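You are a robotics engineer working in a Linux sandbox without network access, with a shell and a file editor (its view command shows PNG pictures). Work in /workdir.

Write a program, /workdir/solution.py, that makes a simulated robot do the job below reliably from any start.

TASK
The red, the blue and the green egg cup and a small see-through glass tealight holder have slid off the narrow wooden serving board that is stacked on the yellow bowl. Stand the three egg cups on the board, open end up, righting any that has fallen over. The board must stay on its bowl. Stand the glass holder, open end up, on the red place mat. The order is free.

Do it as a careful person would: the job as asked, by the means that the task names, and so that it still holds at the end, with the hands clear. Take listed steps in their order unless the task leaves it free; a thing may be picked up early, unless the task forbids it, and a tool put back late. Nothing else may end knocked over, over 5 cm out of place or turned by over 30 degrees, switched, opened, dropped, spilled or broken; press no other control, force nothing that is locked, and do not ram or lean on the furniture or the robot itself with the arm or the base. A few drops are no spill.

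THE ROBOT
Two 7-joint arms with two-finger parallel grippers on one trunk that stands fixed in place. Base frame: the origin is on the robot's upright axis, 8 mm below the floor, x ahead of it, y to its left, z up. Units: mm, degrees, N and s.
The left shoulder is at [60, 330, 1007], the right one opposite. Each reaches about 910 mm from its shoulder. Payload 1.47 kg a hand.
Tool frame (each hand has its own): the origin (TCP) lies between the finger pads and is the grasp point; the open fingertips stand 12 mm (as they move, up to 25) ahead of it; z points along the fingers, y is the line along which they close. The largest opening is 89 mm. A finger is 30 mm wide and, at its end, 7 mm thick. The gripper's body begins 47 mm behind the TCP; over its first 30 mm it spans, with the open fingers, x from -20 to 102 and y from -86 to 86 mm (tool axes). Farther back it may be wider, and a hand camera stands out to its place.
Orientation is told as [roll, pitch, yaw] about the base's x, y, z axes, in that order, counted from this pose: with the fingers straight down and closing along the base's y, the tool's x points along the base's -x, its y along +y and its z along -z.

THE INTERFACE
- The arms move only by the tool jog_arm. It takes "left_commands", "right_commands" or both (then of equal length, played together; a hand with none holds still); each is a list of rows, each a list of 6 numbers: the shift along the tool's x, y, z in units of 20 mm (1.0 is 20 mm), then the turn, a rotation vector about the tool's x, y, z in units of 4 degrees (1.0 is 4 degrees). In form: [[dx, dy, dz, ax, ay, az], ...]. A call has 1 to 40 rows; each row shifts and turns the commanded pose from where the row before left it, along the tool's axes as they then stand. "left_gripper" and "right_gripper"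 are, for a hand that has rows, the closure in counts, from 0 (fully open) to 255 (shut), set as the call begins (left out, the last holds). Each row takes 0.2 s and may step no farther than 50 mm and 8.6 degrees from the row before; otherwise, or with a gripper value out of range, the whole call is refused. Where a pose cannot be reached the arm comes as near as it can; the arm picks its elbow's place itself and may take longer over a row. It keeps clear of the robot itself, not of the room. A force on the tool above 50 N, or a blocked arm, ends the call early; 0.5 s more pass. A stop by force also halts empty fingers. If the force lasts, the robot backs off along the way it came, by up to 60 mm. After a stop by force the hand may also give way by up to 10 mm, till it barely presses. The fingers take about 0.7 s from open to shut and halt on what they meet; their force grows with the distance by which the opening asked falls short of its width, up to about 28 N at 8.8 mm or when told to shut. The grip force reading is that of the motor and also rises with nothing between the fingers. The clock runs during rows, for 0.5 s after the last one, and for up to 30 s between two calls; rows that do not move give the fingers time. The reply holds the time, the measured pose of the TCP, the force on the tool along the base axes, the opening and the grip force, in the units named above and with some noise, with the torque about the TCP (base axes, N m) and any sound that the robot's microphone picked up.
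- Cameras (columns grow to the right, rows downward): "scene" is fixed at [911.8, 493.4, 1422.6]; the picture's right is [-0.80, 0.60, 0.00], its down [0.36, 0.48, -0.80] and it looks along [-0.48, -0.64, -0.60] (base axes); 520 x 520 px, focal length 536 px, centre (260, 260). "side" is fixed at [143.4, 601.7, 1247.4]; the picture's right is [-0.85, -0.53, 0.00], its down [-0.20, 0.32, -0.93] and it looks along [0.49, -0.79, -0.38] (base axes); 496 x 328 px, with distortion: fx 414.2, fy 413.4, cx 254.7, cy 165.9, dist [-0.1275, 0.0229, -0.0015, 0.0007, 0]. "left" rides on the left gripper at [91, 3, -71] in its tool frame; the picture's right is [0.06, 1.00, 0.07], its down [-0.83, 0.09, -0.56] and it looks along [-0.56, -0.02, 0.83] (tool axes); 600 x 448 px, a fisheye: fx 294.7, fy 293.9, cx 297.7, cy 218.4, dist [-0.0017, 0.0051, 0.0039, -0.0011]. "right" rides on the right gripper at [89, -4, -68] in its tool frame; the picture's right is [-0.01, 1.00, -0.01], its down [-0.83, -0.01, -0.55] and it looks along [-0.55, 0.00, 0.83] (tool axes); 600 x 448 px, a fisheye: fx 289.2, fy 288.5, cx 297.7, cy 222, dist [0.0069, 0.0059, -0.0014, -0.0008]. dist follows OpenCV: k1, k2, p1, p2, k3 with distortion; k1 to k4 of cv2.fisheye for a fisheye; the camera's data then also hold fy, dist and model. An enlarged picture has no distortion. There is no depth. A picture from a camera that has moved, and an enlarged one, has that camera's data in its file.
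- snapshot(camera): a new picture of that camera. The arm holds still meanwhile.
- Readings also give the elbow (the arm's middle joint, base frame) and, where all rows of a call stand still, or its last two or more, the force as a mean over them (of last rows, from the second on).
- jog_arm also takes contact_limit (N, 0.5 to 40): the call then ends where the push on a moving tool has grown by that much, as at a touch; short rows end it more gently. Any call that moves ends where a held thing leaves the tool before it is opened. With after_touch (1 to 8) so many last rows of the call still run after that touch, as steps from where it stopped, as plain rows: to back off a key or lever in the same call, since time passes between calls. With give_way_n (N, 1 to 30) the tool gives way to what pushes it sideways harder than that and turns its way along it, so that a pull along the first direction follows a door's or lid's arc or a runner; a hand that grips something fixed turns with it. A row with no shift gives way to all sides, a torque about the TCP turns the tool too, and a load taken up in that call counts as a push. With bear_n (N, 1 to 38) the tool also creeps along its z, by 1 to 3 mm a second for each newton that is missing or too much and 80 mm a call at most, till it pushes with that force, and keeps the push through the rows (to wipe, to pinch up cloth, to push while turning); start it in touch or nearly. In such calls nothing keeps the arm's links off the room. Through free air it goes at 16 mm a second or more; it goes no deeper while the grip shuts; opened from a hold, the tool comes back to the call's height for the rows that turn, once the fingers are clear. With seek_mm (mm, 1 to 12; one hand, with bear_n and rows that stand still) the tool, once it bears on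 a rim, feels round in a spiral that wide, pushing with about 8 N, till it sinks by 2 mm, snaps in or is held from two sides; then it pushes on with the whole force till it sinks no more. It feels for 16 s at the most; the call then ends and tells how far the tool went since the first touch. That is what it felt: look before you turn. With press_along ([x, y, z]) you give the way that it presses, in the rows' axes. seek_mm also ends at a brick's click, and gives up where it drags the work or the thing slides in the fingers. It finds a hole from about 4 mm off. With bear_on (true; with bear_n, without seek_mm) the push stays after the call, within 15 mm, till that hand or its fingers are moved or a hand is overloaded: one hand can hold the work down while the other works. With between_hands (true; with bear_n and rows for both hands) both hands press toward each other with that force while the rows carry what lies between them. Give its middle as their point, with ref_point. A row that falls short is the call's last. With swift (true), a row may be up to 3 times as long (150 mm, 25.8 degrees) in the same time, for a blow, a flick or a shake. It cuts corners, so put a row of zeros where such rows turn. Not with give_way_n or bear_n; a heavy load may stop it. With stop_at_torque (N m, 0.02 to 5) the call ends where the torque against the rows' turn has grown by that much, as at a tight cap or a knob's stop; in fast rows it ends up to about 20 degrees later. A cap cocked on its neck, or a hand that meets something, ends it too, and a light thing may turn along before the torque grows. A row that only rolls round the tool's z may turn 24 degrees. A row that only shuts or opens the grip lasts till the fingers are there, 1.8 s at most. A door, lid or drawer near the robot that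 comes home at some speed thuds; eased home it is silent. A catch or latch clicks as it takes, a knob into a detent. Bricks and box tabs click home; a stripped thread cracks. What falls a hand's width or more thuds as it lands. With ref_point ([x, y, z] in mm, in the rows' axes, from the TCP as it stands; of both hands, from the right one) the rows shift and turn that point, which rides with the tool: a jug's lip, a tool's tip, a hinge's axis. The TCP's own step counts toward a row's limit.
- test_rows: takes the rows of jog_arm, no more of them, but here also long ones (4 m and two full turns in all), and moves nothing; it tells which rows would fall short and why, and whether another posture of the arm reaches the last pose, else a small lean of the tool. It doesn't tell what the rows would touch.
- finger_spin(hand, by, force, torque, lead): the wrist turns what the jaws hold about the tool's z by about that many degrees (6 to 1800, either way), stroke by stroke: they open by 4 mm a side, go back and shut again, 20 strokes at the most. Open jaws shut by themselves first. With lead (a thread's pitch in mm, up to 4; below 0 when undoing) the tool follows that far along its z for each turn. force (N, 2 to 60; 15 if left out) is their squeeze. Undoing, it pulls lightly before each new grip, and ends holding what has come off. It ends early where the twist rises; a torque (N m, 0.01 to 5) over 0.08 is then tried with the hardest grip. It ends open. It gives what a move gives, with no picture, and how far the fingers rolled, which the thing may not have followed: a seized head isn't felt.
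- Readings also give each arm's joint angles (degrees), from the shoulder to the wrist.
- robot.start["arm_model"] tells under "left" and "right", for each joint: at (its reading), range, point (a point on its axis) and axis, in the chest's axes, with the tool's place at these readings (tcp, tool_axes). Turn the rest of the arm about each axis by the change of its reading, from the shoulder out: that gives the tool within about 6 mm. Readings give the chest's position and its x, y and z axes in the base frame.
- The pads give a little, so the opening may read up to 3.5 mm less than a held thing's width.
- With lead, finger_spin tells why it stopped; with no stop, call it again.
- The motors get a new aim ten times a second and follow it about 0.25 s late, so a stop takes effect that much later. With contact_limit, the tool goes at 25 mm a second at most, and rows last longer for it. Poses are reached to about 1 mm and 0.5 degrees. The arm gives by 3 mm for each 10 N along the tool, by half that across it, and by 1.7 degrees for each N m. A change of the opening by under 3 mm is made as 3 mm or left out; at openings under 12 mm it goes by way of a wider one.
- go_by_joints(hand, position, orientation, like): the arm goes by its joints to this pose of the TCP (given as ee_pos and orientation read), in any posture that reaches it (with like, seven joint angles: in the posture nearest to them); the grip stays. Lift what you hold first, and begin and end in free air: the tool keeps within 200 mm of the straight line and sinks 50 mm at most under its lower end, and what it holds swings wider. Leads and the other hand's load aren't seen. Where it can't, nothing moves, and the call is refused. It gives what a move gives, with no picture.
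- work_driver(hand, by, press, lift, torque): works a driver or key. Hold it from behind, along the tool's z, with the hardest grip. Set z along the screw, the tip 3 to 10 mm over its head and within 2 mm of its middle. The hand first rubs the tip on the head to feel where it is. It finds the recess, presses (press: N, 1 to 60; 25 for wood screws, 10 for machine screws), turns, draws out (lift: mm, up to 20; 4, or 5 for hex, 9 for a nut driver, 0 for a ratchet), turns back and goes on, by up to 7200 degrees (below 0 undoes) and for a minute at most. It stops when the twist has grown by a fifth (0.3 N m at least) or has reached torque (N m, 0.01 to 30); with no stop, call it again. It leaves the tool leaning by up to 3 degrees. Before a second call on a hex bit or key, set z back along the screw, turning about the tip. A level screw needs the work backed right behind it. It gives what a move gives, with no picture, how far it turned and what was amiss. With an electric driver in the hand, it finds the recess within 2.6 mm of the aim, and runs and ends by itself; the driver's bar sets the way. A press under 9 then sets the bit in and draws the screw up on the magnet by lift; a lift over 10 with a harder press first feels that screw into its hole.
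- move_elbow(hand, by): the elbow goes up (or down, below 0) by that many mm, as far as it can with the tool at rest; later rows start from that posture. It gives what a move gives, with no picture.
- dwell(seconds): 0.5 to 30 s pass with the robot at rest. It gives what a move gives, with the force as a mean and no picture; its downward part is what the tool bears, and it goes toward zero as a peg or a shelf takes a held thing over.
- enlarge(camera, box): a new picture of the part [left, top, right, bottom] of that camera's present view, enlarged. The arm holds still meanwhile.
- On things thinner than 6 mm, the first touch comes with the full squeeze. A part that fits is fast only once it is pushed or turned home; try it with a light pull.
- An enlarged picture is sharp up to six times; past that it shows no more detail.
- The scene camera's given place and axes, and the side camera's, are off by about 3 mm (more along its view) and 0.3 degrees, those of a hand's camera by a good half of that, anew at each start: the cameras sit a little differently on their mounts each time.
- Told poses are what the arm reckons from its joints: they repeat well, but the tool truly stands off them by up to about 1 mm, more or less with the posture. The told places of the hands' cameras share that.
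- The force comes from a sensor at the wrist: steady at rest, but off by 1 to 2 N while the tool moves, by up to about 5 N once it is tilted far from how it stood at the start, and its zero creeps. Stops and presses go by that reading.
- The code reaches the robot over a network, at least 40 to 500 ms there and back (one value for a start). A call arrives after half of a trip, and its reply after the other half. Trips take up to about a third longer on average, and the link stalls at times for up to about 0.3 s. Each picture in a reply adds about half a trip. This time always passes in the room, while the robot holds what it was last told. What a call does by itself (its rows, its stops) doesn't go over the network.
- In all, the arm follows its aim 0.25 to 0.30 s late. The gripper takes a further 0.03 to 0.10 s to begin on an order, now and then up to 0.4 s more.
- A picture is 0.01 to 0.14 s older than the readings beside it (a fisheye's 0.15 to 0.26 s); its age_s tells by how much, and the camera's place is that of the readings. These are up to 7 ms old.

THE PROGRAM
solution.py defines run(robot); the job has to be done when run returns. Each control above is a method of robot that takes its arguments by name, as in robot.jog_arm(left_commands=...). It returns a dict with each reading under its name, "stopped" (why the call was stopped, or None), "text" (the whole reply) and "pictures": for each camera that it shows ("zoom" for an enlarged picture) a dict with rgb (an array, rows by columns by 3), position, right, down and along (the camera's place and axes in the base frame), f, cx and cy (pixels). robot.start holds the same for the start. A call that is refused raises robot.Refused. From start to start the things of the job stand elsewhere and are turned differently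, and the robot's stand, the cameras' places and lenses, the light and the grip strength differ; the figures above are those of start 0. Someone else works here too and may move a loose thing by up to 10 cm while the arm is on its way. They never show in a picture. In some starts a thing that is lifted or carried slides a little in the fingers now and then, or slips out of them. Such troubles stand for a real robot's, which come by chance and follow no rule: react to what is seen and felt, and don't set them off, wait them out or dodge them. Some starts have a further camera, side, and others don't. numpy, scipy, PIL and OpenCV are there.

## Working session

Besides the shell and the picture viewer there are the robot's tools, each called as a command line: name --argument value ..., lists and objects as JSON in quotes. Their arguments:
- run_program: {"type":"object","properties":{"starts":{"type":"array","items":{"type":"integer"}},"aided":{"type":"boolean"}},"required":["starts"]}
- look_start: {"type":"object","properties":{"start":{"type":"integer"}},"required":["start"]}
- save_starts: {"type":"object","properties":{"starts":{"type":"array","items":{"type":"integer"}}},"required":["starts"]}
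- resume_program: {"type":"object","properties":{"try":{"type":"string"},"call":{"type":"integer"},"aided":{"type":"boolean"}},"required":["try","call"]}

Start 0 reads:
time: 0.0
left_ee_pos: [375.7, 111.5, 1133.2]
left_orientation: [-0.1, -0.1, -0.1]
left_contact_force: [0.0, 0.0, 0.0]
left_wrist_torque: [0.0, 0.0, 0.0]
left_gripper_width: 88.8
left_gripper_force: 0.1
left_joint angles: [53.7, -17.8, -15.3, 107.0, -4.6, 90.0, -140.9]
left_elbow: [47.1, 371.1, 1301.1]
right_ee_pos: [358.4, -157.4, 1162.6]
right_orientation: [0.0, 0.0, 0.0]
right_contact_force: [0.0, 0.0, 0.0]
right_wrist_torque: [0.0, 0.0, 0.0]
right_gripper_width: 88.8
right_gripper_force: 0.1
right_joint angles: [66.6, -26.0, -25.5, 106.4, -11.0, 97.2, -138.0]
right_elbow: [46.1, -418.0, 1290.9]
chest position: [0.1, 0.1, 1007.0]
chest axes: [[1.0, -0.0005, 0.0], [0.0005, 1.0, 0.0], [0.0, 0.0, 1.0]]
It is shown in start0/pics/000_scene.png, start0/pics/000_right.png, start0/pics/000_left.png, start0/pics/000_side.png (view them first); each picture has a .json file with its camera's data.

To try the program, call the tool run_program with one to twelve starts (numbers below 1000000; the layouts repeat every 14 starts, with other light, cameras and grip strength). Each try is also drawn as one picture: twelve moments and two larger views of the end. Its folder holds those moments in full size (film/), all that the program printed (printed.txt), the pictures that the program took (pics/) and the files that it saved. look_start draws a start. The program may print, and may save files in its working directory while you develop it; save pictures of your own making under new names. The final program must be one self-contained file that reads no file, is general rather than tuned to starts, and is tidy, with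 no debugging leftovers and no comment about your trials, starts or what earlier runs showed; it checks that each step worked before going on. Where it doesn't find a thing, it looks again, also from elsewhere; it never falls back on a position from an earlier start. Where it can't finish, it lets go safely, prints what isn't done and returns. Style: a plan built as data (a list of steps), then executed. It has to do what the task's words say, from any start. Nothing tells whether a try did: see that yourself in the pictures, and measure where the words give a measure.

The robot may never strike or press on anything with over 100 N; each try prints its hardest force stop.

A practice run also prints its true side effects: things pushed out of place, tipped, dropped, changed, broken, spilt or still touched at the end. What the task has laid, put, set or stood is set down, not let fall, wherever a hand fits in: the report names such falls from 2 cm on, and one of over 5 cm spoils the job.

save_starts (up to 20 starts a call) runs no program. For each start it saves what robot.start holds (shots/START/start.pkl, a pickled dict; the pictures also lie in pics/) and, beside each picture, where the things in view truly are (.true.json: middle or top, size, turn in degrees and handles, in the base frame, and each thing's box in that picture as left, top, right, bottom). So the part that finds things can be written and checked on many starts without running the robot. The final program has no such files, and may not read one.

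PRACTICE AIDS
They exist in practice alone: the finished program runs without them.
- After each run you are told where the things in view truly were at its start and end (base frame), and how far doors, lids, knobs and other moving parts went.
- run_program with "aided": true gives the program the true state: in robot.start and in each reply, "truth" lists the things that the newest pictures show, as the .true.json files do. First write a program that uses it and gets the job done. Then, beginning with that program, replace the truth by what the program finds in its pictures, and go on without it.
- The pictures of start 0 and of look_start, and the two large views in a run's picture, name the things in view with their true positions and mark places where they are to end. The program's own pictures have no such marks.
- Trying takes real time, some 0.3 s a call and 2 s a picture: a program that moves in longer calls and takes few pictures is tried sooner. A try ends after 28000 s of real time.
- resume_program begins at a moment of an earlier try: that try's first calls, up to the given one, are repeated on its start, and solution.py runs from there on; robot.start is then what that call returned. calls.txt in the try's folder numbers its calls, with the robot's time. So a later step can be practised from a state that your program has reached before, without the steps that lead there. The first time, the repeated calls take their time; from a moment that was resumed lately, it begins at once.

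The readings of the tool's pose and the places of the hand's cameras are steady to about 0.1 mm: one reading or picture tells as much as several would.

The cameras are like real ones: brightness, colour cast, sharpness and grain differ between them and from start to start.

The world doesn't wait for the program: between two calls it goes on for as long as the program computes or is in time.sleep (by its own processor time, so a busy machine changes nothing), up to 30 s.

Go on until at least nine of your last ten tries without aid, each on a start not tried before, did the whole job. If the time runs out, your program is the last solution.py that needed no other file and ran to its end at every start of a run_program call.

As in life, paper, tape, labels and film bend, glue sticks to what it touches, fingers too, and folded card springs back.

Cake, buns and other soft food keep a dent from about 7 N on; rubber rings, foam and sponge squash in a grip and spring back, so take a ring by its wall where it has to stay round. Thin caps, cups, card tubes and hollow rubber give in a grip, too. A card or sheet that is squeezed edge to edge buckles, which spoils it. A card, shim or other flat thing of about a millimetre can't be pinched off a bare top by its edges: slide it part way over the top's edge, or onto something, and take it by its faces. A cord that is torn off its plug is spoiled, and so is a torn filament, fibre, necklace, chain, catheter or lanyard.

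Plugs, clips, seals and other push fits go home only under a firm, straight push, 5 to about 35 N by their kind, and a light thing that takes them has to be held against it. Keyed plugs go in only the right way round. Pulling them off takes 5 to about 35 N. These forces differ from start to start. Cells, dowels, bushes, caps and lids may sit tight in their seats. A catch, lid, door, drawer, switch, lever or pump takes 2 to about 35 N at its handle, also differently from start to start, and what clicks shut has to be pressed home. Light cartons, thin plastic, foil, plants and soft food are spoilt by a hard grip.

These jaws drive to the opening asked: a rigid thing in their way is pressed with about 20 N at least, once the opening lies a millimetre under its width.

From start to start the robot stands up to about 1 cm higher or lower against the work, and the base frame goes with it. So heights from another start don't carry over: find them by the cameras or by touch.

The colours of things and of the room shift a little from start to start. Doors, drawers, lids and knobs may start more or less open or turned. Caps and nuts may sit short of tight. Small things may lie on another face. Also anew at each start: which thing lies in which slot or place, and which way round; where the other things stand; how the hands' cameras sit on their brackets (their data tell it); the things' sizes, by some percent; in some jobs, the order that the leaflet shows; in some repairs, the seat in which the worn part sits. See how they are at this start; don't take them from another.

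```bash
cd /workdir && ls -laR . | head -50 && cat start0/pics/*.json; nproc; free -g; python3 -c "import cv2, numpy, scipy; print(cv2.__version__, numpy.__version__, scipy.__version__)"; python3 --version; pip list 2>/dev/null
```

```text
.:
total 16
drwxr-xr-x  4 agent agent 4096 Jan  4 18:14 .
drwxr-xr-x 22 root  root  4096 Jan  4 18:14 ..
drwxr-xr-x  2 agent agent 4096 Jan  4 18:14 pics
drwxr-xr-x  3 agent agent 4096 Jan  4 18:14 start0

./pics:
total 8
drwxr-xr-x 2 agent agent 4096 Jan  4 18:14 .
drwxr-xr-x 4 agent agent 4096 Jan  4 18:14 ..

./start0:
total 12
drwxr-xr-x 3 agent agent 4096 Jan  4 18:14 .
drwxr-xr-x 4 agent agent 4096 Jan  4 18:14 ..
drwxr-xr-x 2 agent agent 4096 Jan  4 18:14 pics

./start0/pics:
total 1492
drwxr-xr-x 2 agent agent   4096 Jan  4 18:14 .
drwxr-xr-x 3 agent agent   4096 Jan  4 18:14 ..
-rw-r--r-- 1 agent agent    274 Jan  1  1970 000_left.json
-rw-r--r-- 1 agent agent 451707 Jan  1  1970 000_left.png
-rw-r--r-- 1 agent agent    270 Jan  1  1970 000_right.json
-rw-r--r-- 1 agent agent 358131 Jan  1  1970 000_right.png
-rw-r--r-- 1 agent agent    196 Jan  1  1970 000_scene.json
-rw-r--r-- 1 agent agent 437530 Jan  1  1970 000_scene.png
-rw-r--r-- 1 agent agent    275 Jan  1  1970 000_side.json
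-rw-r--r-- 1 agent agent 247286 Jan  1  1970 000_side.png
{"position": [282.9, 113.2, 1203.7], "right": [-0.0576, 0.9959, -0.0703], "down": [0.8262, 0.0871, 0.5567], "along": [0.5604, -0.026, -0.8278], "f": 294.7, "cx": 297.7, "cy": 218.4, "fy": 293.9, "dist": [-0.0017, 0.0051, 0.0039, -0.0011], "model": "fisheye", "age_s": 0.243}{"position": [270.1, -161.5, 1230.9], "right": [0.0083, 1.0, 0.0066], "down": [0.8348, -0.0105, 0.5505], "along": [0.5506, 0.001, -0.8348], "f": 289.2, "cx": 297.7, "cy": 222.0, "fy": 288.5, "dist": [0.0069, 0.0059, -0.0014, -0.0008], "model": "fisheye", "age_s": 0.199}{"position": [911.8, 493.4, 1422.6], "right": [-0.8005, 0.5994, 0.0], "down": [0.3598, 0.4805, -0.7998], "along": [-0.4794, -0.6402, -0.6003], "f": 535.9, "cx": 260.0, "cy": 260.0, "age_s": 0.102}{"position": [143.4, 601.7, 1247.4], "right": [-0.8487, -0.5289, 0.0], "down": [-0.1995, 0.3201, -0.9261], "along": [0.4898, -0.786, -0.3772], "f": 414.2, "cx": 254.7, "cy": 165.9, "fy": 413.4, "dist": [-0.1275, 0.0229, -0.0015, 0.0007, 0], "model": "radial", "age_s": 0.131}2
               total        used        free      shared  buff/cache   available
Mem:               3           0           3           0           0           3
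Swap:              0           0           0
4.12.0 2.3.5 1.16.1
Python 3.13.15
```

View /workdir/start0/pics/000_scene.png

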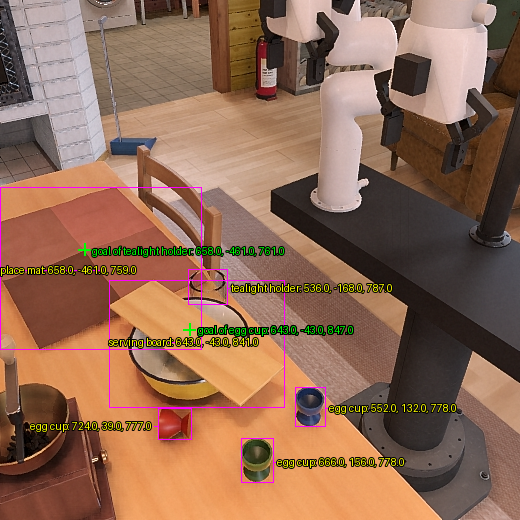

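View /workdir/start0/pics/000_right.png

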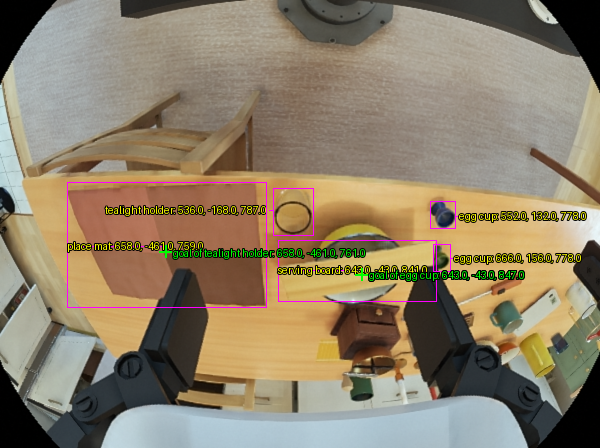

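View /workdir/start0/pics/000_left.png

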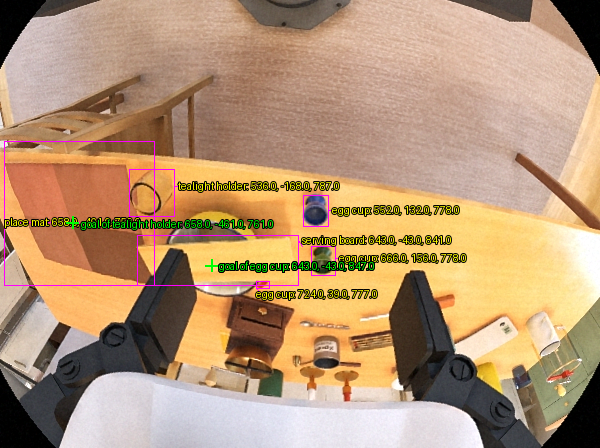

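View /workdir/start0/pics/000_side.png

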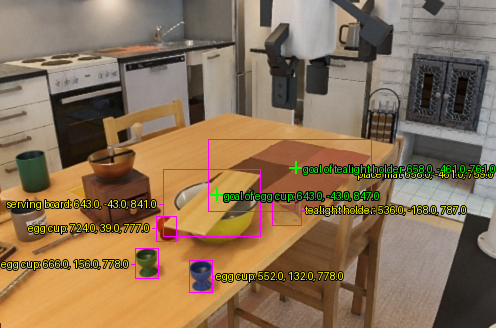

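save_starts --starts '[0,1,2,3,4,5,6,7,8,9,10,11,12,13,14,15,16,17,18,19]'

```text
shots/0: start.pkl, pics/000_scene.true.json, pics/000_right.true.json, pics/000_left.true.json, pics/000_side.true.json
shots/1: start.pkl, pics/000_scene.true.json, pics/000_right.true.json, pics/000_left.true.json, pics/000_side.true.json
shots/2: start.pkl, pics/000_scene.true.json, pics/000_right.true.json, pics/000_left.true.json, pics/000_side.true.json
shots/3: start.pkl, pics/000_scene.true.json, pics/000_right.true.json, pics/000_left.true.json, pics/000_side.true.json
shots/4: start.pkl, pics/000_scene.true.json, pics/000_right.true.json, pics/000_left.true.json, pics/000_side.true.json
shots/5: start.pkl, pics/000_scene.true.json, pics/000_right.true.json, pics/000_left.true.json, pics/000_side.true.json
shots/6: start.pkl, pics/000_scene.true.json, pics/000_right.true.json, pics/000_left.true.json, pics/000_side.true.json
shots/7: start.pkl, pics/000_scene.true.json, pics/000_right.true.json, pics/000_left.true.json, pics/000_side.true.json
shots/8: start.pkl, pics/000_scene.true.json, pics/000_right.true.json, pics/000_left.true.json, pics/000_side.true.json
shots/9: start.pkl, pics/000_scene.true.json, pics/000_right.true.json, pics/000_left.true.json, pics/000_side.true.json
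shots/10: start.pkl, pics/000_scene.true.json, pics/000_right.true.json, pics/000_left.true.json, pics/000_side.true.json
shots/11: start.pkl, pics/000_scene.true.json, pics/000_right.true.json, pics/000_left.true.json, pics/000_side.true.json
shots/12: start.pkl, pics/000_scene.true.json, pics/000_right.true.json, pics/000_left.true.json, pics/000_side.true.json
shots/13: start.pkl, pics/000_scene.true.json, pics/000_right.true.json, pics/000_left.true.json, pics/000_side.true.json
shots/14: start.pkl, pics/000_scene.true.json, pics/000_right.true.json, pics/000_left.true.json, pics/000_side.true.json
shots/15: start.pkl, pics/000_scene.true.json, pics/000_right.true.json, pics/000_left.true.json, pics/000_side.true.json
shots/16: start.pkl, pics/000_scene.true.json, pics/000_right.true.json, pics/000_left.true.json, pics/000_side.true.json
shots/17: start.pkl, pics/000_scene.true.json, pics/000_right.true.json, pics/000_left.true.json, pics/000_side.true.json
shots/18: start.pkl, pics/000_scene.true.json, pics/000_right.true.json, pics/000_left.true.json, pics/000_side.true.json
shots/19: start.pkl, pics/000_scene.true.json, pics/000_right.true.json, pics/000_left.true.json, pics/000_side.true.json
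```

```bash
cd /workdir && ls shots/0 shots/0/pics; cat shots/0/pics/000_scene.true.json; echo; python3 -c "
import pickle
s=pickle.load(open('shots/0/start.pkl','rb'))
for k,v in s.items():
    if k=='pictures':
        for c,p in v.items():
            print(c,{a:(b if a!='rgb' else (b.shape,b.dtype)) for a,b in p.items()})
    else: print(k,':',v)
"
```

```text
shots/0:
pics
start.pkl

shots/0/pics:
000_left.json
000_left.png
000_left.true.json
000_right.json
000_right.png
000_right.true.json
000_scene.json
000_scene.png
000_scene.true.json
000_side.json
000_side.png
000_side.true.json
{"time_s": 0.0, "things": [{"name": "egg cup", "centre": [666.0, 156.0, 778.0], "size": [42.0, 42.0, 41.0], "yaw": 135.0, "tilt": 0, "foot_top_z": [758.0, 799.0], "box": [241, 438, 273, 482]}, {"name": "serving board", "centre": [643.0, -43.0, 841.0], "size": [296.0, 92.0, 6.0], "yaw": 101.0, "tilt": 0, "foot_top_z": [839.0, 844.0], "box": [109, 280, 284, 407]}, {"name": "egg cup", "centre": [552.0, 132.0, 778.0], "size": [42.0, 42.0, 41.0], "yaw": 146.0, "tilt": 0, "foot_top_z": [758.0, 799.0], "box": [295, 387, 325, 426]}, {"name": "egg cup", "centre": [724.0, 39.0, 777.0], "size": [42.0, 42.0, 41.0], "yaw": 51.0, "tilt": 88, "foot_top_z": [748.0, 805.0], "box": [158, 408, 191, 439]}, {"name": "tealight holder", "centre": [536.0, -168.0, 787.0], "size": [68.0, 68.0, 58.0], "yaw": -99.0, "tilt": 0, "foot_top_z": [758.0, 816.0], "box": [188, 269, 227, 304]}, {"name": "place mat", "centre": [658.0, -461.0, 759.0], "corners": [[821.0, -687.0, 759.0], [828.0, -240.0, 759.0], [495.0, -235.0, 759.0], [488.0, -682.0, 759.0]], "top_z": 759.0, "own_corners": [[495.0, -235.0, 759.0], [488.0, -682.0, 759.0], [821.0, -687.0, 759.0], [828.0, -240.0, 759.0]], "lies_open": 1.0, "box": [0, 187, 201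, 349]}]}
stopped : None
text : time: 0.0
left_ee_pos: [375.7, 111.5, 1133.2]
left_orientation: [-0.1, -0.1, -0.1]
left_contact_force: [0.0, 0.0, 0.0]
left_wrist_torque: [0.0, 0.0, 0.0]
left_gripper_width: 88.8
left_gripper_force: 0.1
left_joint angles: [53.7, -17.8, -15.3, 107.0, -4.6, 90.0, -140.9]
left_elbow: [47.1, 371.1, 1301.1]
right_ee_pos: [358.4, -157.4, 1162.6]
right_orientation: [0.0, 0.0, 0.0]
right_contact_force: [0.0, 0.0, 0.0]
right_wrist_torque: [0.0, 0.0, 0.0]
right_gripper_width: 88.8
right_gripper_force: 0.1
right_joint angles: [66.6, -26.0, -25.5, 106.4, -11.0, 97.2, -138.0]
right_elbow: [46.1, -418.0, 1290.9]
chest position: [0.1, 0.1, 1007.0]
chest axes: [[1.0, -0.0005, 0.0], [0.0005, 1.0, 0.0], [0.0, 0.0, 1.0]]
time : 0.0
left_ee_pos : [375.7, 111.5, 1133.2]
left_orientation : [-0.1, -0.1, -0.1]
left_contact_force : [0.0, 0.0, 0.0]
left_wrist_torque : [0.0, 0.0, 0.0]
left_gripper_width : 88.8
left_gripper_force : 0.1
left_joint angles : [53.7, -17.8, -15.3, 107.0, -4.6, 90.0, -140.9]
left_elbow : [47.1, 371.1, 1301.1]
right_ee_pos : [358.4, -157.4, 1162.6]
right_orientation : [0.0, 0.0, 0.0]
right_contact_force : [0.0, 0.0, 0.0]
right_wrist_torque : [0.0, 0.0, 0.0]
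right_gripper_width : 88.8
right_gripper_force : 0.1
right_joint angles : [66.6, -26.0, -25.5, 106.4, -11.0, 97.2, -138.0]
right_elbow : [46.1, -418.0, 1290.9]
chest position : [0.1, 0.1, 1007.0]
chest axes : [[1.0, -0.0005, 0.0], [0.0005, 1.0, 0.0], [0.0, 0.0, 1.0]]
scene {'position': array([ 911.8,  493.4, 1422.6]), 'right': array([-0.8005,  0.5994,  0.    ]), 'down': array([ 0.3598,  0.4805, -0.7998]), 'along': array([-0.4794, -0.6402, -0.6003]), 'f': 535.9, 'cx': 260.0, 'cy': 260.0, 'age_s': 0.102, 'rgb': ((520, 520, 3), dtype('uint8'))}
right {'position': array([ 270.1, -161.5, 1230.9]), 'right': array([0.0083, 1.    , 0.0066]), 'down': array([ 0.8348, -0.0105,  0.5505]), 'along': array([ 0.5506,  0.001 , -0.8348]), 'f': 289.2, 'cx': 297.7, 'cy': 222.0, 'fy': 288.5, 'dist': array([ 0.0069,  0.0059, -0.0014, -0.0008]), 'model': 'fisheye', 'age_s': 0.199, 'rgb': ((448, 600, 3), dtype('uint8'))}
left {'position': array([ 282.9,  113.2, 1203.7]), 'right': array([-0.0576,  0.9959, -0.0703]), 'down': array([0.8262, 0.0871, 0.5567]), 'along': array([ 0.5604, -0.026 , -0.8278]), 'f': 294.7, 'cx': 297.7, 'cy': 218.4, 'fy': 293.9, 'dist': array([-0.0017,  0.0051,  0.0039, -0.0011]), 'model': 'fisheye', 'age_s': 0.243, 'rgb': ((448, 600, 3), dtype('uint8'))}
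side {'position': array([ 143.4,  601.7, 1247.4]), 'right': array([-0.8487, -0.5289,  0.    ]), 'down': array([-0.1995,  0.3201, -0.9261]), 'along': array([ 0.4898, -0.786 , -0.3772]), 'f': 414.2, 'cx': 254.7, 'cy': 165.9, 'fy': 413.4, 'dist': array([-0.1275,  0.0229, -0.0015,  0.0007,  0.    ]), 'model': 'radial', 'age_s': 0.131, 'rgb': ((328, 496, 3), dtype('uint8'))}
arm_model : {'left': {'at': [53.72, -17.77, -15.25, 106.99, -4.59, 90.03, -140.89], 'range': [[-175.0, 175.0], [-116.0, 118.0], [-175.0, 175.0], [-3.0, 181.0], [-175.0, 175.0], [-95.0, 178.0], [-175.0, 175.0]], 'point': [[60.0, 330.0, 0.0], [60.0, 330.0, 0.0], [7.1, 402.1, 279.0], [46.8, 371.4, 294.5], [316.1, 160.1, 372.9], [316.1, 160.1, 372.9], [375.2, 111.9, 276.1]], 'axis': [[0.0, 0.0, -1.0], [0.8061, 0.5917, 0.0], [0.1806, -0.246, -0.9523], [0.6295, 0.7728, -0.0803], [-0.7755, 0.6313, -0.0033], [0.6314, 0.7755, -0.0003], [-0.0019, 0.0019, 1.0]], 'slides': [False, False, False, False, False, False, False], 'tcp': [375.5, 111.7, 126.3], 'tool_axes': [[-1.0, 0.0006, -0.0019], [0.0007, 1.0, -0.0019], [0.0019, -0.0019, -1.0]]}, 'right': {'at': [66.58, -25.99, -25.54, 106.43, -10.97, 97.21, -138.04], 'range': [[-175.0, 175.0], [-116.0, 118.0], [-175.0, 175.0], [-3.0, 181.0], [-175.0, 175.0], [-95.0, 178.0], [-175.0, 175.0]], 'point': [[60.0, -330.0, 0.0], [60.0, -330.0, 0.0], [8.9, -447.8, 263.4], [46.6, -417.8, 284.1], [302.2, -208.0, 402.5], [302.2, -208.0, 402.5], [358.7, -157.2, 305.4]], 'axis': [[0.0, 0.0, 1.0], [-0.9176, 0.3975, 0.0], [-0.1742, -0.4022, 0.8988], [-0.6739, 0.7142, 0.1889], [0.7379, 0.6632, 0.1251], [-0.6684, 0.7438, 0.0001], [-0.0003, -0.0002, -1.0]], 'slides': [False, False, False, False, False, False, False], 'tcp': [358.6, -157.2, 155.6], 'tool_axes': [[-1.0, 0.0002, 0.0003], [0.0002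, 1.0, -0.0002], [-0.0003, -0.0002, -1.0]]}}
```

```bash
cd /workdir && cat > /tmp/sum.py <<'E'
import json,pickle,glob
for i in range(20):
    s=pickle.load(open(f'shots/{i}/start.pkl','rb'))
    print('==',i,list(s['pictures']),s['left_ee_pos'],s['right_ee_pos'],s['pictures']['scene']['position'],s['pictures']['scene']['along'], s['pictures']['scene']['f'])
    seen=set()
    for f in sorted(glob.glob(f'shots/{i}/pics/*.true.json')):
        d=json.load(open(f))
        if isinstance(d,dict): d=d.get('things',d)
        for t in d:
            t={k:v for k,v in t.items() if k!='box'}
            k=json.dumps(t)
            if k not in seen:
                seen.add(k); print('  ',k)
E
python3 /tmp/sum.py | head -60
```

```text
== 0 ['scene', 'right', 'left', 'side'] [375.7, 111.5, 1133.2] [358.4, -157.4, 1162.6] [ 911.8  493.4 1422.6] [-0.4794 -0.6402 -0.6003] 535.9
   {"name": "egg cup", "centre": [666.0, 156.0, 778.0], "size": [42.0, 42.0, 41.0], "yaw": 135.0, "tilt": 0, "foot_top_z": [758.0, 799.0]}
   {"name": "serving board", "centre": [643.0, -43.0, 841.0], "size": [296.0, 92.0, 6.0], "yaw": 101.0, "tilt": 0, "foot_top_z": [839.0, 844.0]}
   {"name": "egg cup", "centre": [552.0, 132.0, 778.0], "size": [42.0, 42.0, 41.0], "yaw": 146.0, "tilt": 0, "foot_top_z": [758.0, 799.0]}
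   {"name": "egg cup", "centre": [724.0, 39.0, 777.0], "size": [42.0, 42.0, 41.0], "yaw": 51.0, "tilt": 88, "foot_top_z": [748.0, 805.0]}
   {"name": "tealight holder", "centre": [536.0, -168.0, 787.0], "size": [68.0, 68.0, 58.0], "yaw": -99.0, "tilt": 0, "foot_top_z": [758.0, 816.0]}
   {"name": "place mat", "centre": [658.0, -461.0, 759.0], "corners": [[821.0, -687.0, 759.0], [828.0, -240.0, 759.0], [495.0, -235.0, 759.0], [488.0, -682.0, 759.0]], "top_z": 759.0, "own_corners": [[495.0, -235.0, 759.0], [488.0, -682.0, 759.0], [821.0, -687.0, 759.0], [828.0, -240.0, 759.0]], "lies_open": 1.0}
== 1 ['scene', 'right', 'left', 'side'] [315.9, 231.2, 1153.2] [373.8, -117.4, 1080.4] [ 769.2 -420.1 1759.9] [-0.296   0.4272 -0.8543] 434.2
   {"name": "egg cup", "centre": [493.0, 187.0, 773.0], "size": [43.0, 43.0, 42.0], "yaw": -122.0, "tilt": 0, "foot_top_z": [753.0, 794.0]}
   {"name": "serving board", "centre": [618.0, 72.0, 836.0], "size": [302.0, 94.0, 6.0], "yaw": -73.0, "tilt": 0, "foot_top_z": [833.0, 839.0]}
   {"name": "egg cup", "centre": [502.0, 616.0, 773.0], "size": [43.0, 43.0, 42.0], "yaw": 20.0, "tilt": 0, "foot_top_z": [753.0, 794.0]}
   {"name": "egg cup", "centre": [667.0, 271.0, 772.0], "size": [43.0, 43.0, 42.0], "yaw": 29.0, "tilt": 88, "foot_top_z": [743.0, 801.0]}
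   {"name": "tealight holder", "centre": [523.0, -93.0, 782.0], "size": [68.0, 68.0, 58.0], "yaw": -84.0, "tilt": 0, "foot_top_z": [753.0, 811.0]}
   {"name": "place mat", "centre": [695.0, -348.0, 753.0], "corners": [[895.0, -542.0, 754.0], [823.0, -101.0, 754.0], [494.0, -154.0, 754.0], [566.0, -596.0, 754.0]], "top_z": 754.0, "own_corners": [[494.0, -154.0, 754.0], [566.0, -596.0, 754.0], [895.0, -542.0, 754.0], [823.0, -101.0, 754.0]], "lies_open": 1.0}
   {"name": "enamel bowl", "centre": [622.0, 71.0, 793.0], "size": [180.0, 171.0, 81.0], "yaw": -83.0, "tilt": 0, "foot_top_z": [753.0, 833.0]}
== 2 ['scene', 'right', 'left', 'side'] [342.9, 189.0, 1105.9] [448.3, -115.3, 1040.7] [1322.6  304.9 1429.6] [-0.8164 -0.2351 -0.5275] 376.1
   {"name": "egg cup", "centre": [486.0, 148.0, 762.0], "size": [45.0, 45.0, 43.0], "yaw": 68.0, "tilt": 0, "foot_top_z": [740.0, 784.0]}
   {"name": "serving board", "centre": [635.0, 13.0, 824.0], "size": [313.0, 98.0, 6.0], "yaw": -87.0, "tilt": 0, "foot_top_z": [821.0, 827.0]}
   {"name": "egg cup", "centre": [449.0, 539.0, 762.0], "size": [45.0, 45.0, 43.0], "yaw": 127.0, "tilt": 0, "foot_top_z": [740.0, 784.0]}
   {"name": "egg cup", "centre": [666.0, 234.0, 761.0], "size": [45.0, 45.0, 43.0], "yaw": 104.0, "tilt": 88, "foot_top_z": [731.0, 791.0]}
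   {"name": "tealight holder", "centre": [518.0, -132.0, 769.0], "size": [68.0, 68.0, 58.0], "yaw": -87.0, "tilt": 0, "foot_top_z": [740.0, 798.0]}
   {"name": "place mat", "centre": [679.0, -393.0, 741.0], "corners": [[872.0, -594.0, 741.0], [816.0, -151.0, 741.0], [486.0, -192.0, 741.0], [542.0, -636.0, 741.0]], "top_z": 741.0, "own_corners": [[486.0, -192.0, 741.0], [542.0, -636.0, 741.0], [872.0, -594.0, 741.0], [816.0, -151.0, 741.0]], "lies_open": 1.0}
   {"name": "enamel bowl", "centre": [630.0, 17.0, 781.0], "size": [180.0, 171.0, 81.0], "yaw": -87.0, "tilt": 0, "foot_top_z": [740.0, 821.0]}
== 3 ['scene', 'right', 'left', 'side'] [413.9, 207.0, 1075.6] [364.5, -142.1, 1139.1] [1555.6  199.6 1602. ] [-0.7956 -0.2446 -0.5543] 714.3
   {"name": "egg cup", "centre": [733.0, 221.0, 773.0], "size": [44.0, 44.0, 42.0], "yaw": 47.0, "tilt": 0, "foot_top_z": [752.0, 794.0]}
   {"name": "serving board", "centre": [685.0, 17.0, 836.0], "size": [303.0, 95.0, 6.0], "yaw": -87.0, "tilt": 0, "foot_top_z": [833.0, 839.0]}
   {"name": "egg cup", "centre": [655.0, 221.0, 773.0], "size": [44.0, 44.0, 42.0], "yaw": -169.0, "tilt": 0, "foot_top_z": [752.0, 794.0]}
   {"name": "egg cup", "centre": [694.0, 205.0, 773.0], "size": [44.0, 44.0, 42.0], "yaw": -87.0, "tilt": 0, "foot_top_z": [752.0, 794.0]}
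   {"name": "tealight holder", "centre": [564.0, -108.0, 781.0], "size": [68.0, 68.0, 58.0], "yaw": 93.0, "tilt": 0, "foot_top_z": [752.0, 810.0]}
   {"name": "place mat", "centre": [733.0, -384.0, 753.0], "corners": [[920.0, -590.0, 753.0], [878.0, -145.0, 753.0], [546.0, -177.0, 753.0], [589.0, -622.0, 753.0]], "top_z": 753.0, "own_corners": [[546.0, -177.0, 753.0], [589.0, -622.0, 753.0], [920.0, -590.0, 753.0], [878.0, -145.0, 753.0]], "lies_open": 1.0}
   {"name": "enamel bowl", "centre": [689.0, 16.0, 793.0], "size": [180.0, 171.0, 81.0], "yaw": -95.0, "tilt": 0, "foot_top_z": [752.0, 833.0]}
== 4 ['scene', 'right', 'left', 'side'] [346.2, 182.7, 1125.5] [372.6, -120.5, 1144.4] [ 691.9  470.  1700. ] [-0.1924 -0.4643 -0.8645] 504.8
   {"name": "egg cup", "centre": [473.0, 64.0, 778.0], "size": [45.0, 45.0, 43.0], "yaw": 79.0, "tilt": 0, "foot_top_z": [756.0, 799.0]}
   {"name": "serving board", "centre": [611.0, 23.0, 840.0], "size": [312.0, 97.0, 6.0], "yaw": -104.0, "tilt": 0, "foot_top_z": [837.0, 843.0]}
   {"name": "egg cup", "centre": [698.0, 198.0, 778.0], "size": [45.0, 45.0, 43.0], "yaw": -65.0, "tilt": 0, "foot_top_z": [756.0, 799.0]}
   {"name": "egg cup", "centre": [674.0, 324.0, 776.0], "size": [45.0, 45.0, 43.0], "yaw": -48.0, "tilt": 88, "foot_top_z": [746.0, 806.0]}
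   {"name": "tealight holder", "centre": [503.0, -118.0, 785.0], "size": [68.0, 68.0, 58.0], "yaw": -77.0, "tilt": 0, "foot_top_z": [756.0, 814.0]}
   {"name": "place mat", "centre": [652.0, -388.0, 757.0], "corners": [[834.0, -599.0, 757.0], [801.0, -153.0, 757.0], [469.0, -177.0, 757.0], [502.0, -623.0, 757.0]], "top_z": 757.0, "own_corners": [[469.0, -177.0, 757.0], [502.0, -623.0, 757.0], [834.0, -599.0, 757.0], [801.0, -153.0, 757.0]], "lies_open": 1.0}
== 5 ['scene', 'right', 'left', 'side'] [371.1, 125.9, 1150.7] [377.2, -267.5, 1067.3] [ 857.2  614.4 1428.7] [-0.4211 -0.6568 -0.6255] 569.0
   {"name": "egg cup", "centre": [528.0, 133.0, 775.0], "size": [44.0, 44.0, 42.0], "yaw": -55.0, "tilt": 0, "foot_top_z": [754.0, 796.0]}
   {"name": "serving board", "centre": [602.0, -106.0, 838.0], "size": [303.0, 95.0, 6.0], "yaw": 96.0, "tilt": 0, "foot_top_z": [835.0, 840.0]}
   {"name": "egg cup", "centre": [595.0, 226.0, 775.0], "size": [44.0, 44.0, 42.0], "yaw": -40.0, "tilt": 0, "foot_top_z": [754.0, 796.0]}
   {"name": "egg cup", "centre": [658.0, 273.0, 775.0], "size": [44.0, 44.0, 42.0], "yaw": -174.0, "tilt": 0, "foot_top_z": [754.0, 796.0]}
   {"name": "tealight holder", "centre": [472.0, -225.0, 783.0], "size": [68.0, 68.0, 58.0], "yaw": -107.0, "tilt": 0, "foot_top_z": [754.0, 812.0]}
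   {"name": "place mat", "centre": [575.0, -521.0, 755.0], "corners": [[727.0, -754.0, 755.0], [755.0, -308.0, 755.0], [423.0, -287.0, 755.0], [394.0, -733.0, 755.0]], "top_z": 755.0, "own_corners": [[423.0, -287.0, 755.0], [394.0, -733.0, 755.0], [727.0, -754.0, 755.0], [755.0, -308.0, 755.0]], "lies_open": 1.0}
   {"name": "enamel bowl", "centre": [601.0, -101.0, 794.0], "size": [180.0, 171.0, 81.0], "yaw": -84.0, "tilt": 0, "foot_top_z": [754.0, 835.0]}
== 6 ['scene', 'right', 'left', 'side'] [345.8, 183.0, 1140.8] [385.8, -67.0, 1143.3] [ 825.9 -669.9 1477.7] [-0.3087  0.671  -0.6741] 481.4
   {"name": "egg cup", "centre": [528.0, 309.0, 762.0], "size": [43.0, 43.0, 42.0], "yaw": -102.0, "tilt": 0, "foot_top_z": [741.0, 783.0]}
   {"name": "serving board", "centre": [668.0, 63.0, 825.0], "size": [301.0, 94.0, 6.0], "yaw": 68.0, "tilt": 0, "foot_top_z": [822.0, 827.0]}
   {"name": "egg cup", "centre": [687.0, 428.0, 762.0], "size": [43.0, 43.0, 42.0], "yaw": -67.0, "tilt": 0, "foot_top_z": [741.0, 783.0]}
   {"name": "egg cup", "centre": [656.0, 408.0, 769.0], "size": [43.0, 43.0, 42.0], "yaw": -121.0, "tilt": 37, "foot_top_z": [739.0, 799.0]}
   {"name": "tealight holder", "centre": [573.0, -78.0, 770.0], "size": [68.0, 68.0, 58.0], "yaw": -86.0, "tilt": 0, "foot_top_z": [741.0, 799.0]}
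   {"name": "place mat", "centre": [733.0, -347.0, 742.0], "corners": [[925.0, -549.0, 742.0], [872.0, -105.0, 742.0], [541.0, -145.0, 742.0], [595.0, -589.0, 742.0]], "top_z": 742.0, "own_corners": [[541.0, -145.0, 742.0], [595.0, -589.0, 742.0], [925.0, -549.0, 742.0], [872.0, -105.0, 742.0]], "lies_open": 1.0}
== 7 ['scene', 'right', 'left', 'side'] [370.7, 582.9, 1076.7] [361.6, -149.8, 1131.6] [1219.1  502.7 1540.5] [-0.7203 -0.3594 -0.5933] 386.1
   {"name": "egg cup", "centre": [697.0, 137.0, 774.0], "size": [43.0, 43.0, 41.0], "yaw": 49.0, "tilt": 0, "foot_top_z": [754.0, 795.0]}
   {"name": "serving board", "centre": [593.0, -92.0, 837.0], "size": [296.0, 93.0, 6.0], "yaw": -72.0, "tilt": 0, "foot_top_z": [835.0, 840.0]}
   {"name": "egg cup", "centre": [664.0, 283.0, 774.0], "size": [43.0, 43.0, 41.0], "yaw": -2.0, "tilt": 0, "foot_top_z": [754.0, 795.0]}
   {"name": "egg cup", "centre": [630.0, 94.0, 774.0], "size": [43.0, 43.0, 41.0], "yaw": -96.0, "tilt": 0, "foot_top_z": [754.0, 795.0]}
   {"name": "tealight holder", "centre": [467.0, -182.0, 783.0], "size": [68.0, 68.0, 58.0], "yaw": -87.0, "tilt": 0, "foot_top_z": [754.0, 812.0]}
   {"name": "place mat", "centre": [574.0, -486.0, 755.0], "corners": [[726.0, -721.0, 755.0], [755.0, -275.0, 755.0], [423.0, -252.0, 755.0], [393.0, -698.0, 755.0]], "top_z": 755.0, "own_corners": [[423.0, -252.0, 755.0], [393.0, -698.0, 755.0], [726.0, -721.0, 755.0], [755.0, -275.0, 755.0]], "lies_open": 1.0}Traceback (most recent call last):
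  File "/tmp/sum.py", line 13, in <module>
    seen.add(k); print('  ',k)
                 ~~~~~^^^^^^^^
BrokenPipeError: [Errno 32] Broken pipe
```

```bash
cd /workdir; cat > /tmp/sum.py <<'E'
import json,pickle,glob,sys
for i in map(int,sys.argv[1:]):
    s=pickle.load(open(f'shots/{i}/start.pkl','rb'))
    print('==',i,list(s['pictures']),s['left_ee_pos'],s['right_ee_pos'],s['pictures']['scene']['position'], s['pictures']['scene']['f'], s['pictures']['scene']['rgb'].shape)
    seen=set()
    for f in sorted(glob.glob(f'shots/{i}/pics/*.true.json')):
        d=json.load(open(f))['things']
        for t in d:
            k=(t['name'],tuple(t['centre']),tuple(t.get('size',())),t.get('yaw'),t.get('tilt'))
            if k not in seen:
                seen.add(k)
    for k in sorted(seen): print('  ',k[0][:9],*[int(x) for x in k[1]],'|',*[int(x) for x in k[2]],'|',k[3],k[4])
E
python3 /tmp/sum.py 8 9 10 11 12 13 14 15 16 17 18 19
```

```text
== 8 ['scene', 'right', 'left', 'side'] [402.8, 229.0, 1062.3] [371.2, -124.2, 1105.3] [ 991.6  571.6 1678.1] 424.0 (520, 520, 3)
   egg cup 598 560 769 | 43 43 41 | 31.0 0
   egg cup 636 313 769 | 43 43 41 | -169.0 0
   egg cup 648 216 769 | 43 43 41 | -85.0 0
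   enamel bo 653 33 789 | 180 171 81 | -75.0 0
   place mat 708 -364 749 | | None None
   serving b 651 34 832 | 299 93 6 | 104.0 0
   tealight  552 -102 777 | 68 68 58 | -73.0 0
== 9 ['scene', 'right', 'left', 'side'] [428.7, 173.0, 1074.4] [376.7, -107.0, 1139.6] [ 704.4  502.4 1549. ] 534.8 (520, 520, 3)
   coffee mi 822 73 938 | | None None
   egg cup 507 208 775 | 45 45 43 | 10.0 0
   egg cup 620 204 775 | 45 45 43 | -88.0 0
   egg cup 690 221 775 | 45 45 43 | -173.0 0
   enamel bo 597 33 794 | 180 171 81 | -87.0 0
   place mat 647 -379 755 | | None None
   serving b 597 38 838 | 312 98 6 | 121.0 0
   tealight  553 -102 783 | 68 68 58 | 170.0 0
== 10 ['scene', 'right', 'left', 'side'] [351.4, 604.3, 1082.5] [368.3, -133.3, 1105.1] [ 971.3 -428.7 1770.9] 466.1 (520, 520, 3)
   egg cup 573 211 780 | 43 43 41 | 55.0 0
   egg cup 668 362 780 | 43 43 41 | 76.0 0
   egg cup 707 152 778 | 43 43 41 | -8.0 88
   place mat 695 -463 760 | | None None
   serving b 684 -34 843 | 298 93 6 | -91.0 0
   tealight  562 -185 788 | 68 68 58 | -105.0 0
== 11 ['scene', 'right', 'left', 'side'] [371.7, 124.6, 1098.7] [371.8, -124.3, 1079.8] [ 836.2  481.9 1631.9] 474.0 (520, 520, 3)
   egg cup 538 145 779 | 43 43 42 | -164.0 0
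   egg cup 541 294 779 | 43 43 42 | 116.0 0
   egg cup 645 112 778 | 43 43 42 | 131.0 86
   enamel bo 674 14 799 | 180 171 81 | -89.0 0
   place mat 693 -416 759 | | None None
   serving b 677 12 842 | 301 94 6 | 90.0 0
   tealight  566 -132 788 | 68 68 58 | -90.0 0
== 12 ['scene', 'right', 'left', 'side'] [338.5, 197.2, 1152.2] [375.0, -113.7, 1118.8] [1159.4  191.8 1589.9] 385.4 (520, 520, 3)
   egg cup 484 247 778 | 44 44 42 | 31.0 0
   egg cup 603 423 778 | 44 44 42 | 136.0 0
   egg cup 618 69 778 | 44 44 42 | 77.0 180
   enamel bo 596 -31 797 | 180 171 81 | -99.0 0
   place mat 623 -436 758 | | None None
   serving b 601 -28 841 | 307 96 6 | -100.0 0
   tealight  457 -41 786 | 68 68 58 | 168.0 0
== 13 ['scene', 'right', 'left', 'side'] [364.8, 141.8, 1132.0] [420.0, -193.4, 1074.4] [1490.8  251.  1799.3] 583.6 (520, 520, 3)
   egg cup 635 158 777 | 43 43 41 | -88.0 0
   egg cup 659 408 777 | 43 43 41 | -100.0 0
   egg cup 675 182 777 | 43 43 41 | -96.0 0
   enamel bo 631 -36 796 | 180 171 81 | -97.0 0
   place mat 667 -424 757 | | None None
   serving b 631 -40 840 | 298 93 6 | 77.0 0
   tealight  516 -143 785 | 68 68 58 | -78.0 0
== 14 ['scene', 'right', 'left', 'side'] [371.2, 124.6, 1106.0] [455.6, -225.7, 1091.5] [1185.    87.4 1474. ] 484.5 (520, 520, 3)
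   egg cup 552 132 778 | 42 42 41 | 146.0 0
   egg cup 666 156 778 | 42 42 41 | 135.0 0
   egg cup 724 39 777 | 42 42 41 | 51.0 88
   enamel bo 645 -44 798 | 180 171 81 | -82.0 0
   place mat 658 -461 759 | | None None
   serving b 643 -43 841 | 296 92 6 | 101.0 0
   tealight  536 -168 787 | 68 68 58 | -99.0 0
== 15 ['scene', 'right', 'left', 'side'] [345.9, 184.2, 1104.2] [385.7, -69.2, 1070.6] [1191.7 -122.9 1634.6] 392.3 (520, 520, 3)
   egg cup 493 187 773 | 43 43 42 | -122.0 0
   egg cup 502 616 773 | 43 43 42 | 20.0 0
   egg cup 667 271 772 | 43 43 42 | 29.0 88
   enamel bo 622 71 793 | 180 171 81 | -83.0 0
   place mat 695 -348 753 | | None None
   serving b 618 72 836 | 302 94 6 | -73.0 0
   tealight  523 -93 782 | 68 68 58 | -84.0 0
== 16 ['scene', 'right', 'left', 'side'] [383.6, 258.8, 1110.5] [382.7, -82.5, 1130.2] [1089.2 -225.7 1681. ] 429.0 (520, 520, 3)
   egg cup 449 539 762 | 45 45 43 | 127.0 0
   egg cup 486 148 762 | 45 45 43 | 68.0 0
   egg cup 666 234 761 | 45 45 43 | 104.0 88
   enamel bo 630 17 781 | 180 171 81 | -87.0 0
   place mat 679 -393 741 | | None None
   serving b 635 13 824 | 313 98 6 | -87.0 0
   tealight  518 -132 769 | 68 68 58 | -87.0 0
== 17 ['scene', 'right', 'left', 'side'] [341.5, 192.1, 1157.2] [447.8, -206.6, 1055.8] [ 384.1  561.9 1507.7] 605.4 (520, 520, 3)
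   egg cup 655 221 773 | 44 44 42 | -169.0 0
   egg cup 694 205 773 | 44 44 42 | -87.0 0
   egg cup 733 221 773 | 44 44 42 | 47.0 0
   enamel bo 689 16 793 | 180 171 81 | -95.0 0
   place mat 733 -384 753 | | None None
   serving b 685 17 836 | 303 95 6 | -87.0 0
   tealight  564 -108 781 | 68 68 58 | 93.0 0
== 18 ['scene', 'right', 'left', 'side'] [357.5, 159.9, 1130.5] [372.2, -123.8, 1163.0] [1186.   112.2 1519.6] 460.0 (520, 520, 3)
   egg cup 473 64 778 | 45 45 43 | 79.0 0
   egg cup 674 324 776 | 45 45 43 | -48.0 88
   egg cup 698 198 778 | 45 45 43 | -65.0 0
   enamel bo 610 26 797 | 180 171 81 | -88.0 0
   place mat 652 -388 757 | | None None
   serving b 611 24 840 | 312 97 6 | -104.0 0
   tealight  503 -118 785 | 68 68 58 | -77.0 0
== 19 ['scene', 'right', 'left', 'side'] [368.6, 133.8, 1156.4] [344.5, -186.7, 1121.0] [ 675.6  499.  1652.9] 493.1 (520, 520, 3)
   egg cup 529 132 775 | 44 44 42 | -55.0 0
   egg cup 595 226 775 | 44 44 42 | -40.0 0
   egg cup 658 273 775 | 44 44 42 | -174.0 0
   enamel bo 600 -101 794 | 180 171 81 | -84.0 0
   place mat 574 -521 755 | | None None
   serving b 602 -106 838 | 303 95 6 | 96.0 0
   tealight  471 -225 783 | 68 68 58 | -107.0 0
```

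```bash
cd /workdir && mkdir -p view && python3 -c "
import pickle,numpy as np,cv2
for part in range(2):
    ims=[]
    for i in range(part*9,part*9+9):
        s=pickle.load(open(f'shots/{i}/start.pkl','rb'))
        im=cv2.resize(s['pictures']['scene']['rgb'][:,:,::-1],(520,520)).copy()
        cv2.putText(im,str(i),(5,25),0,0.9,(0,255,0),2)
        ims.append(im)
    cv2.imwrite(f'view/scenes{part}.png',np.vstack([np.hstack(ims[r*3:r*3+3]) for r in range(3)]))
"
```

```text
(no output)
```

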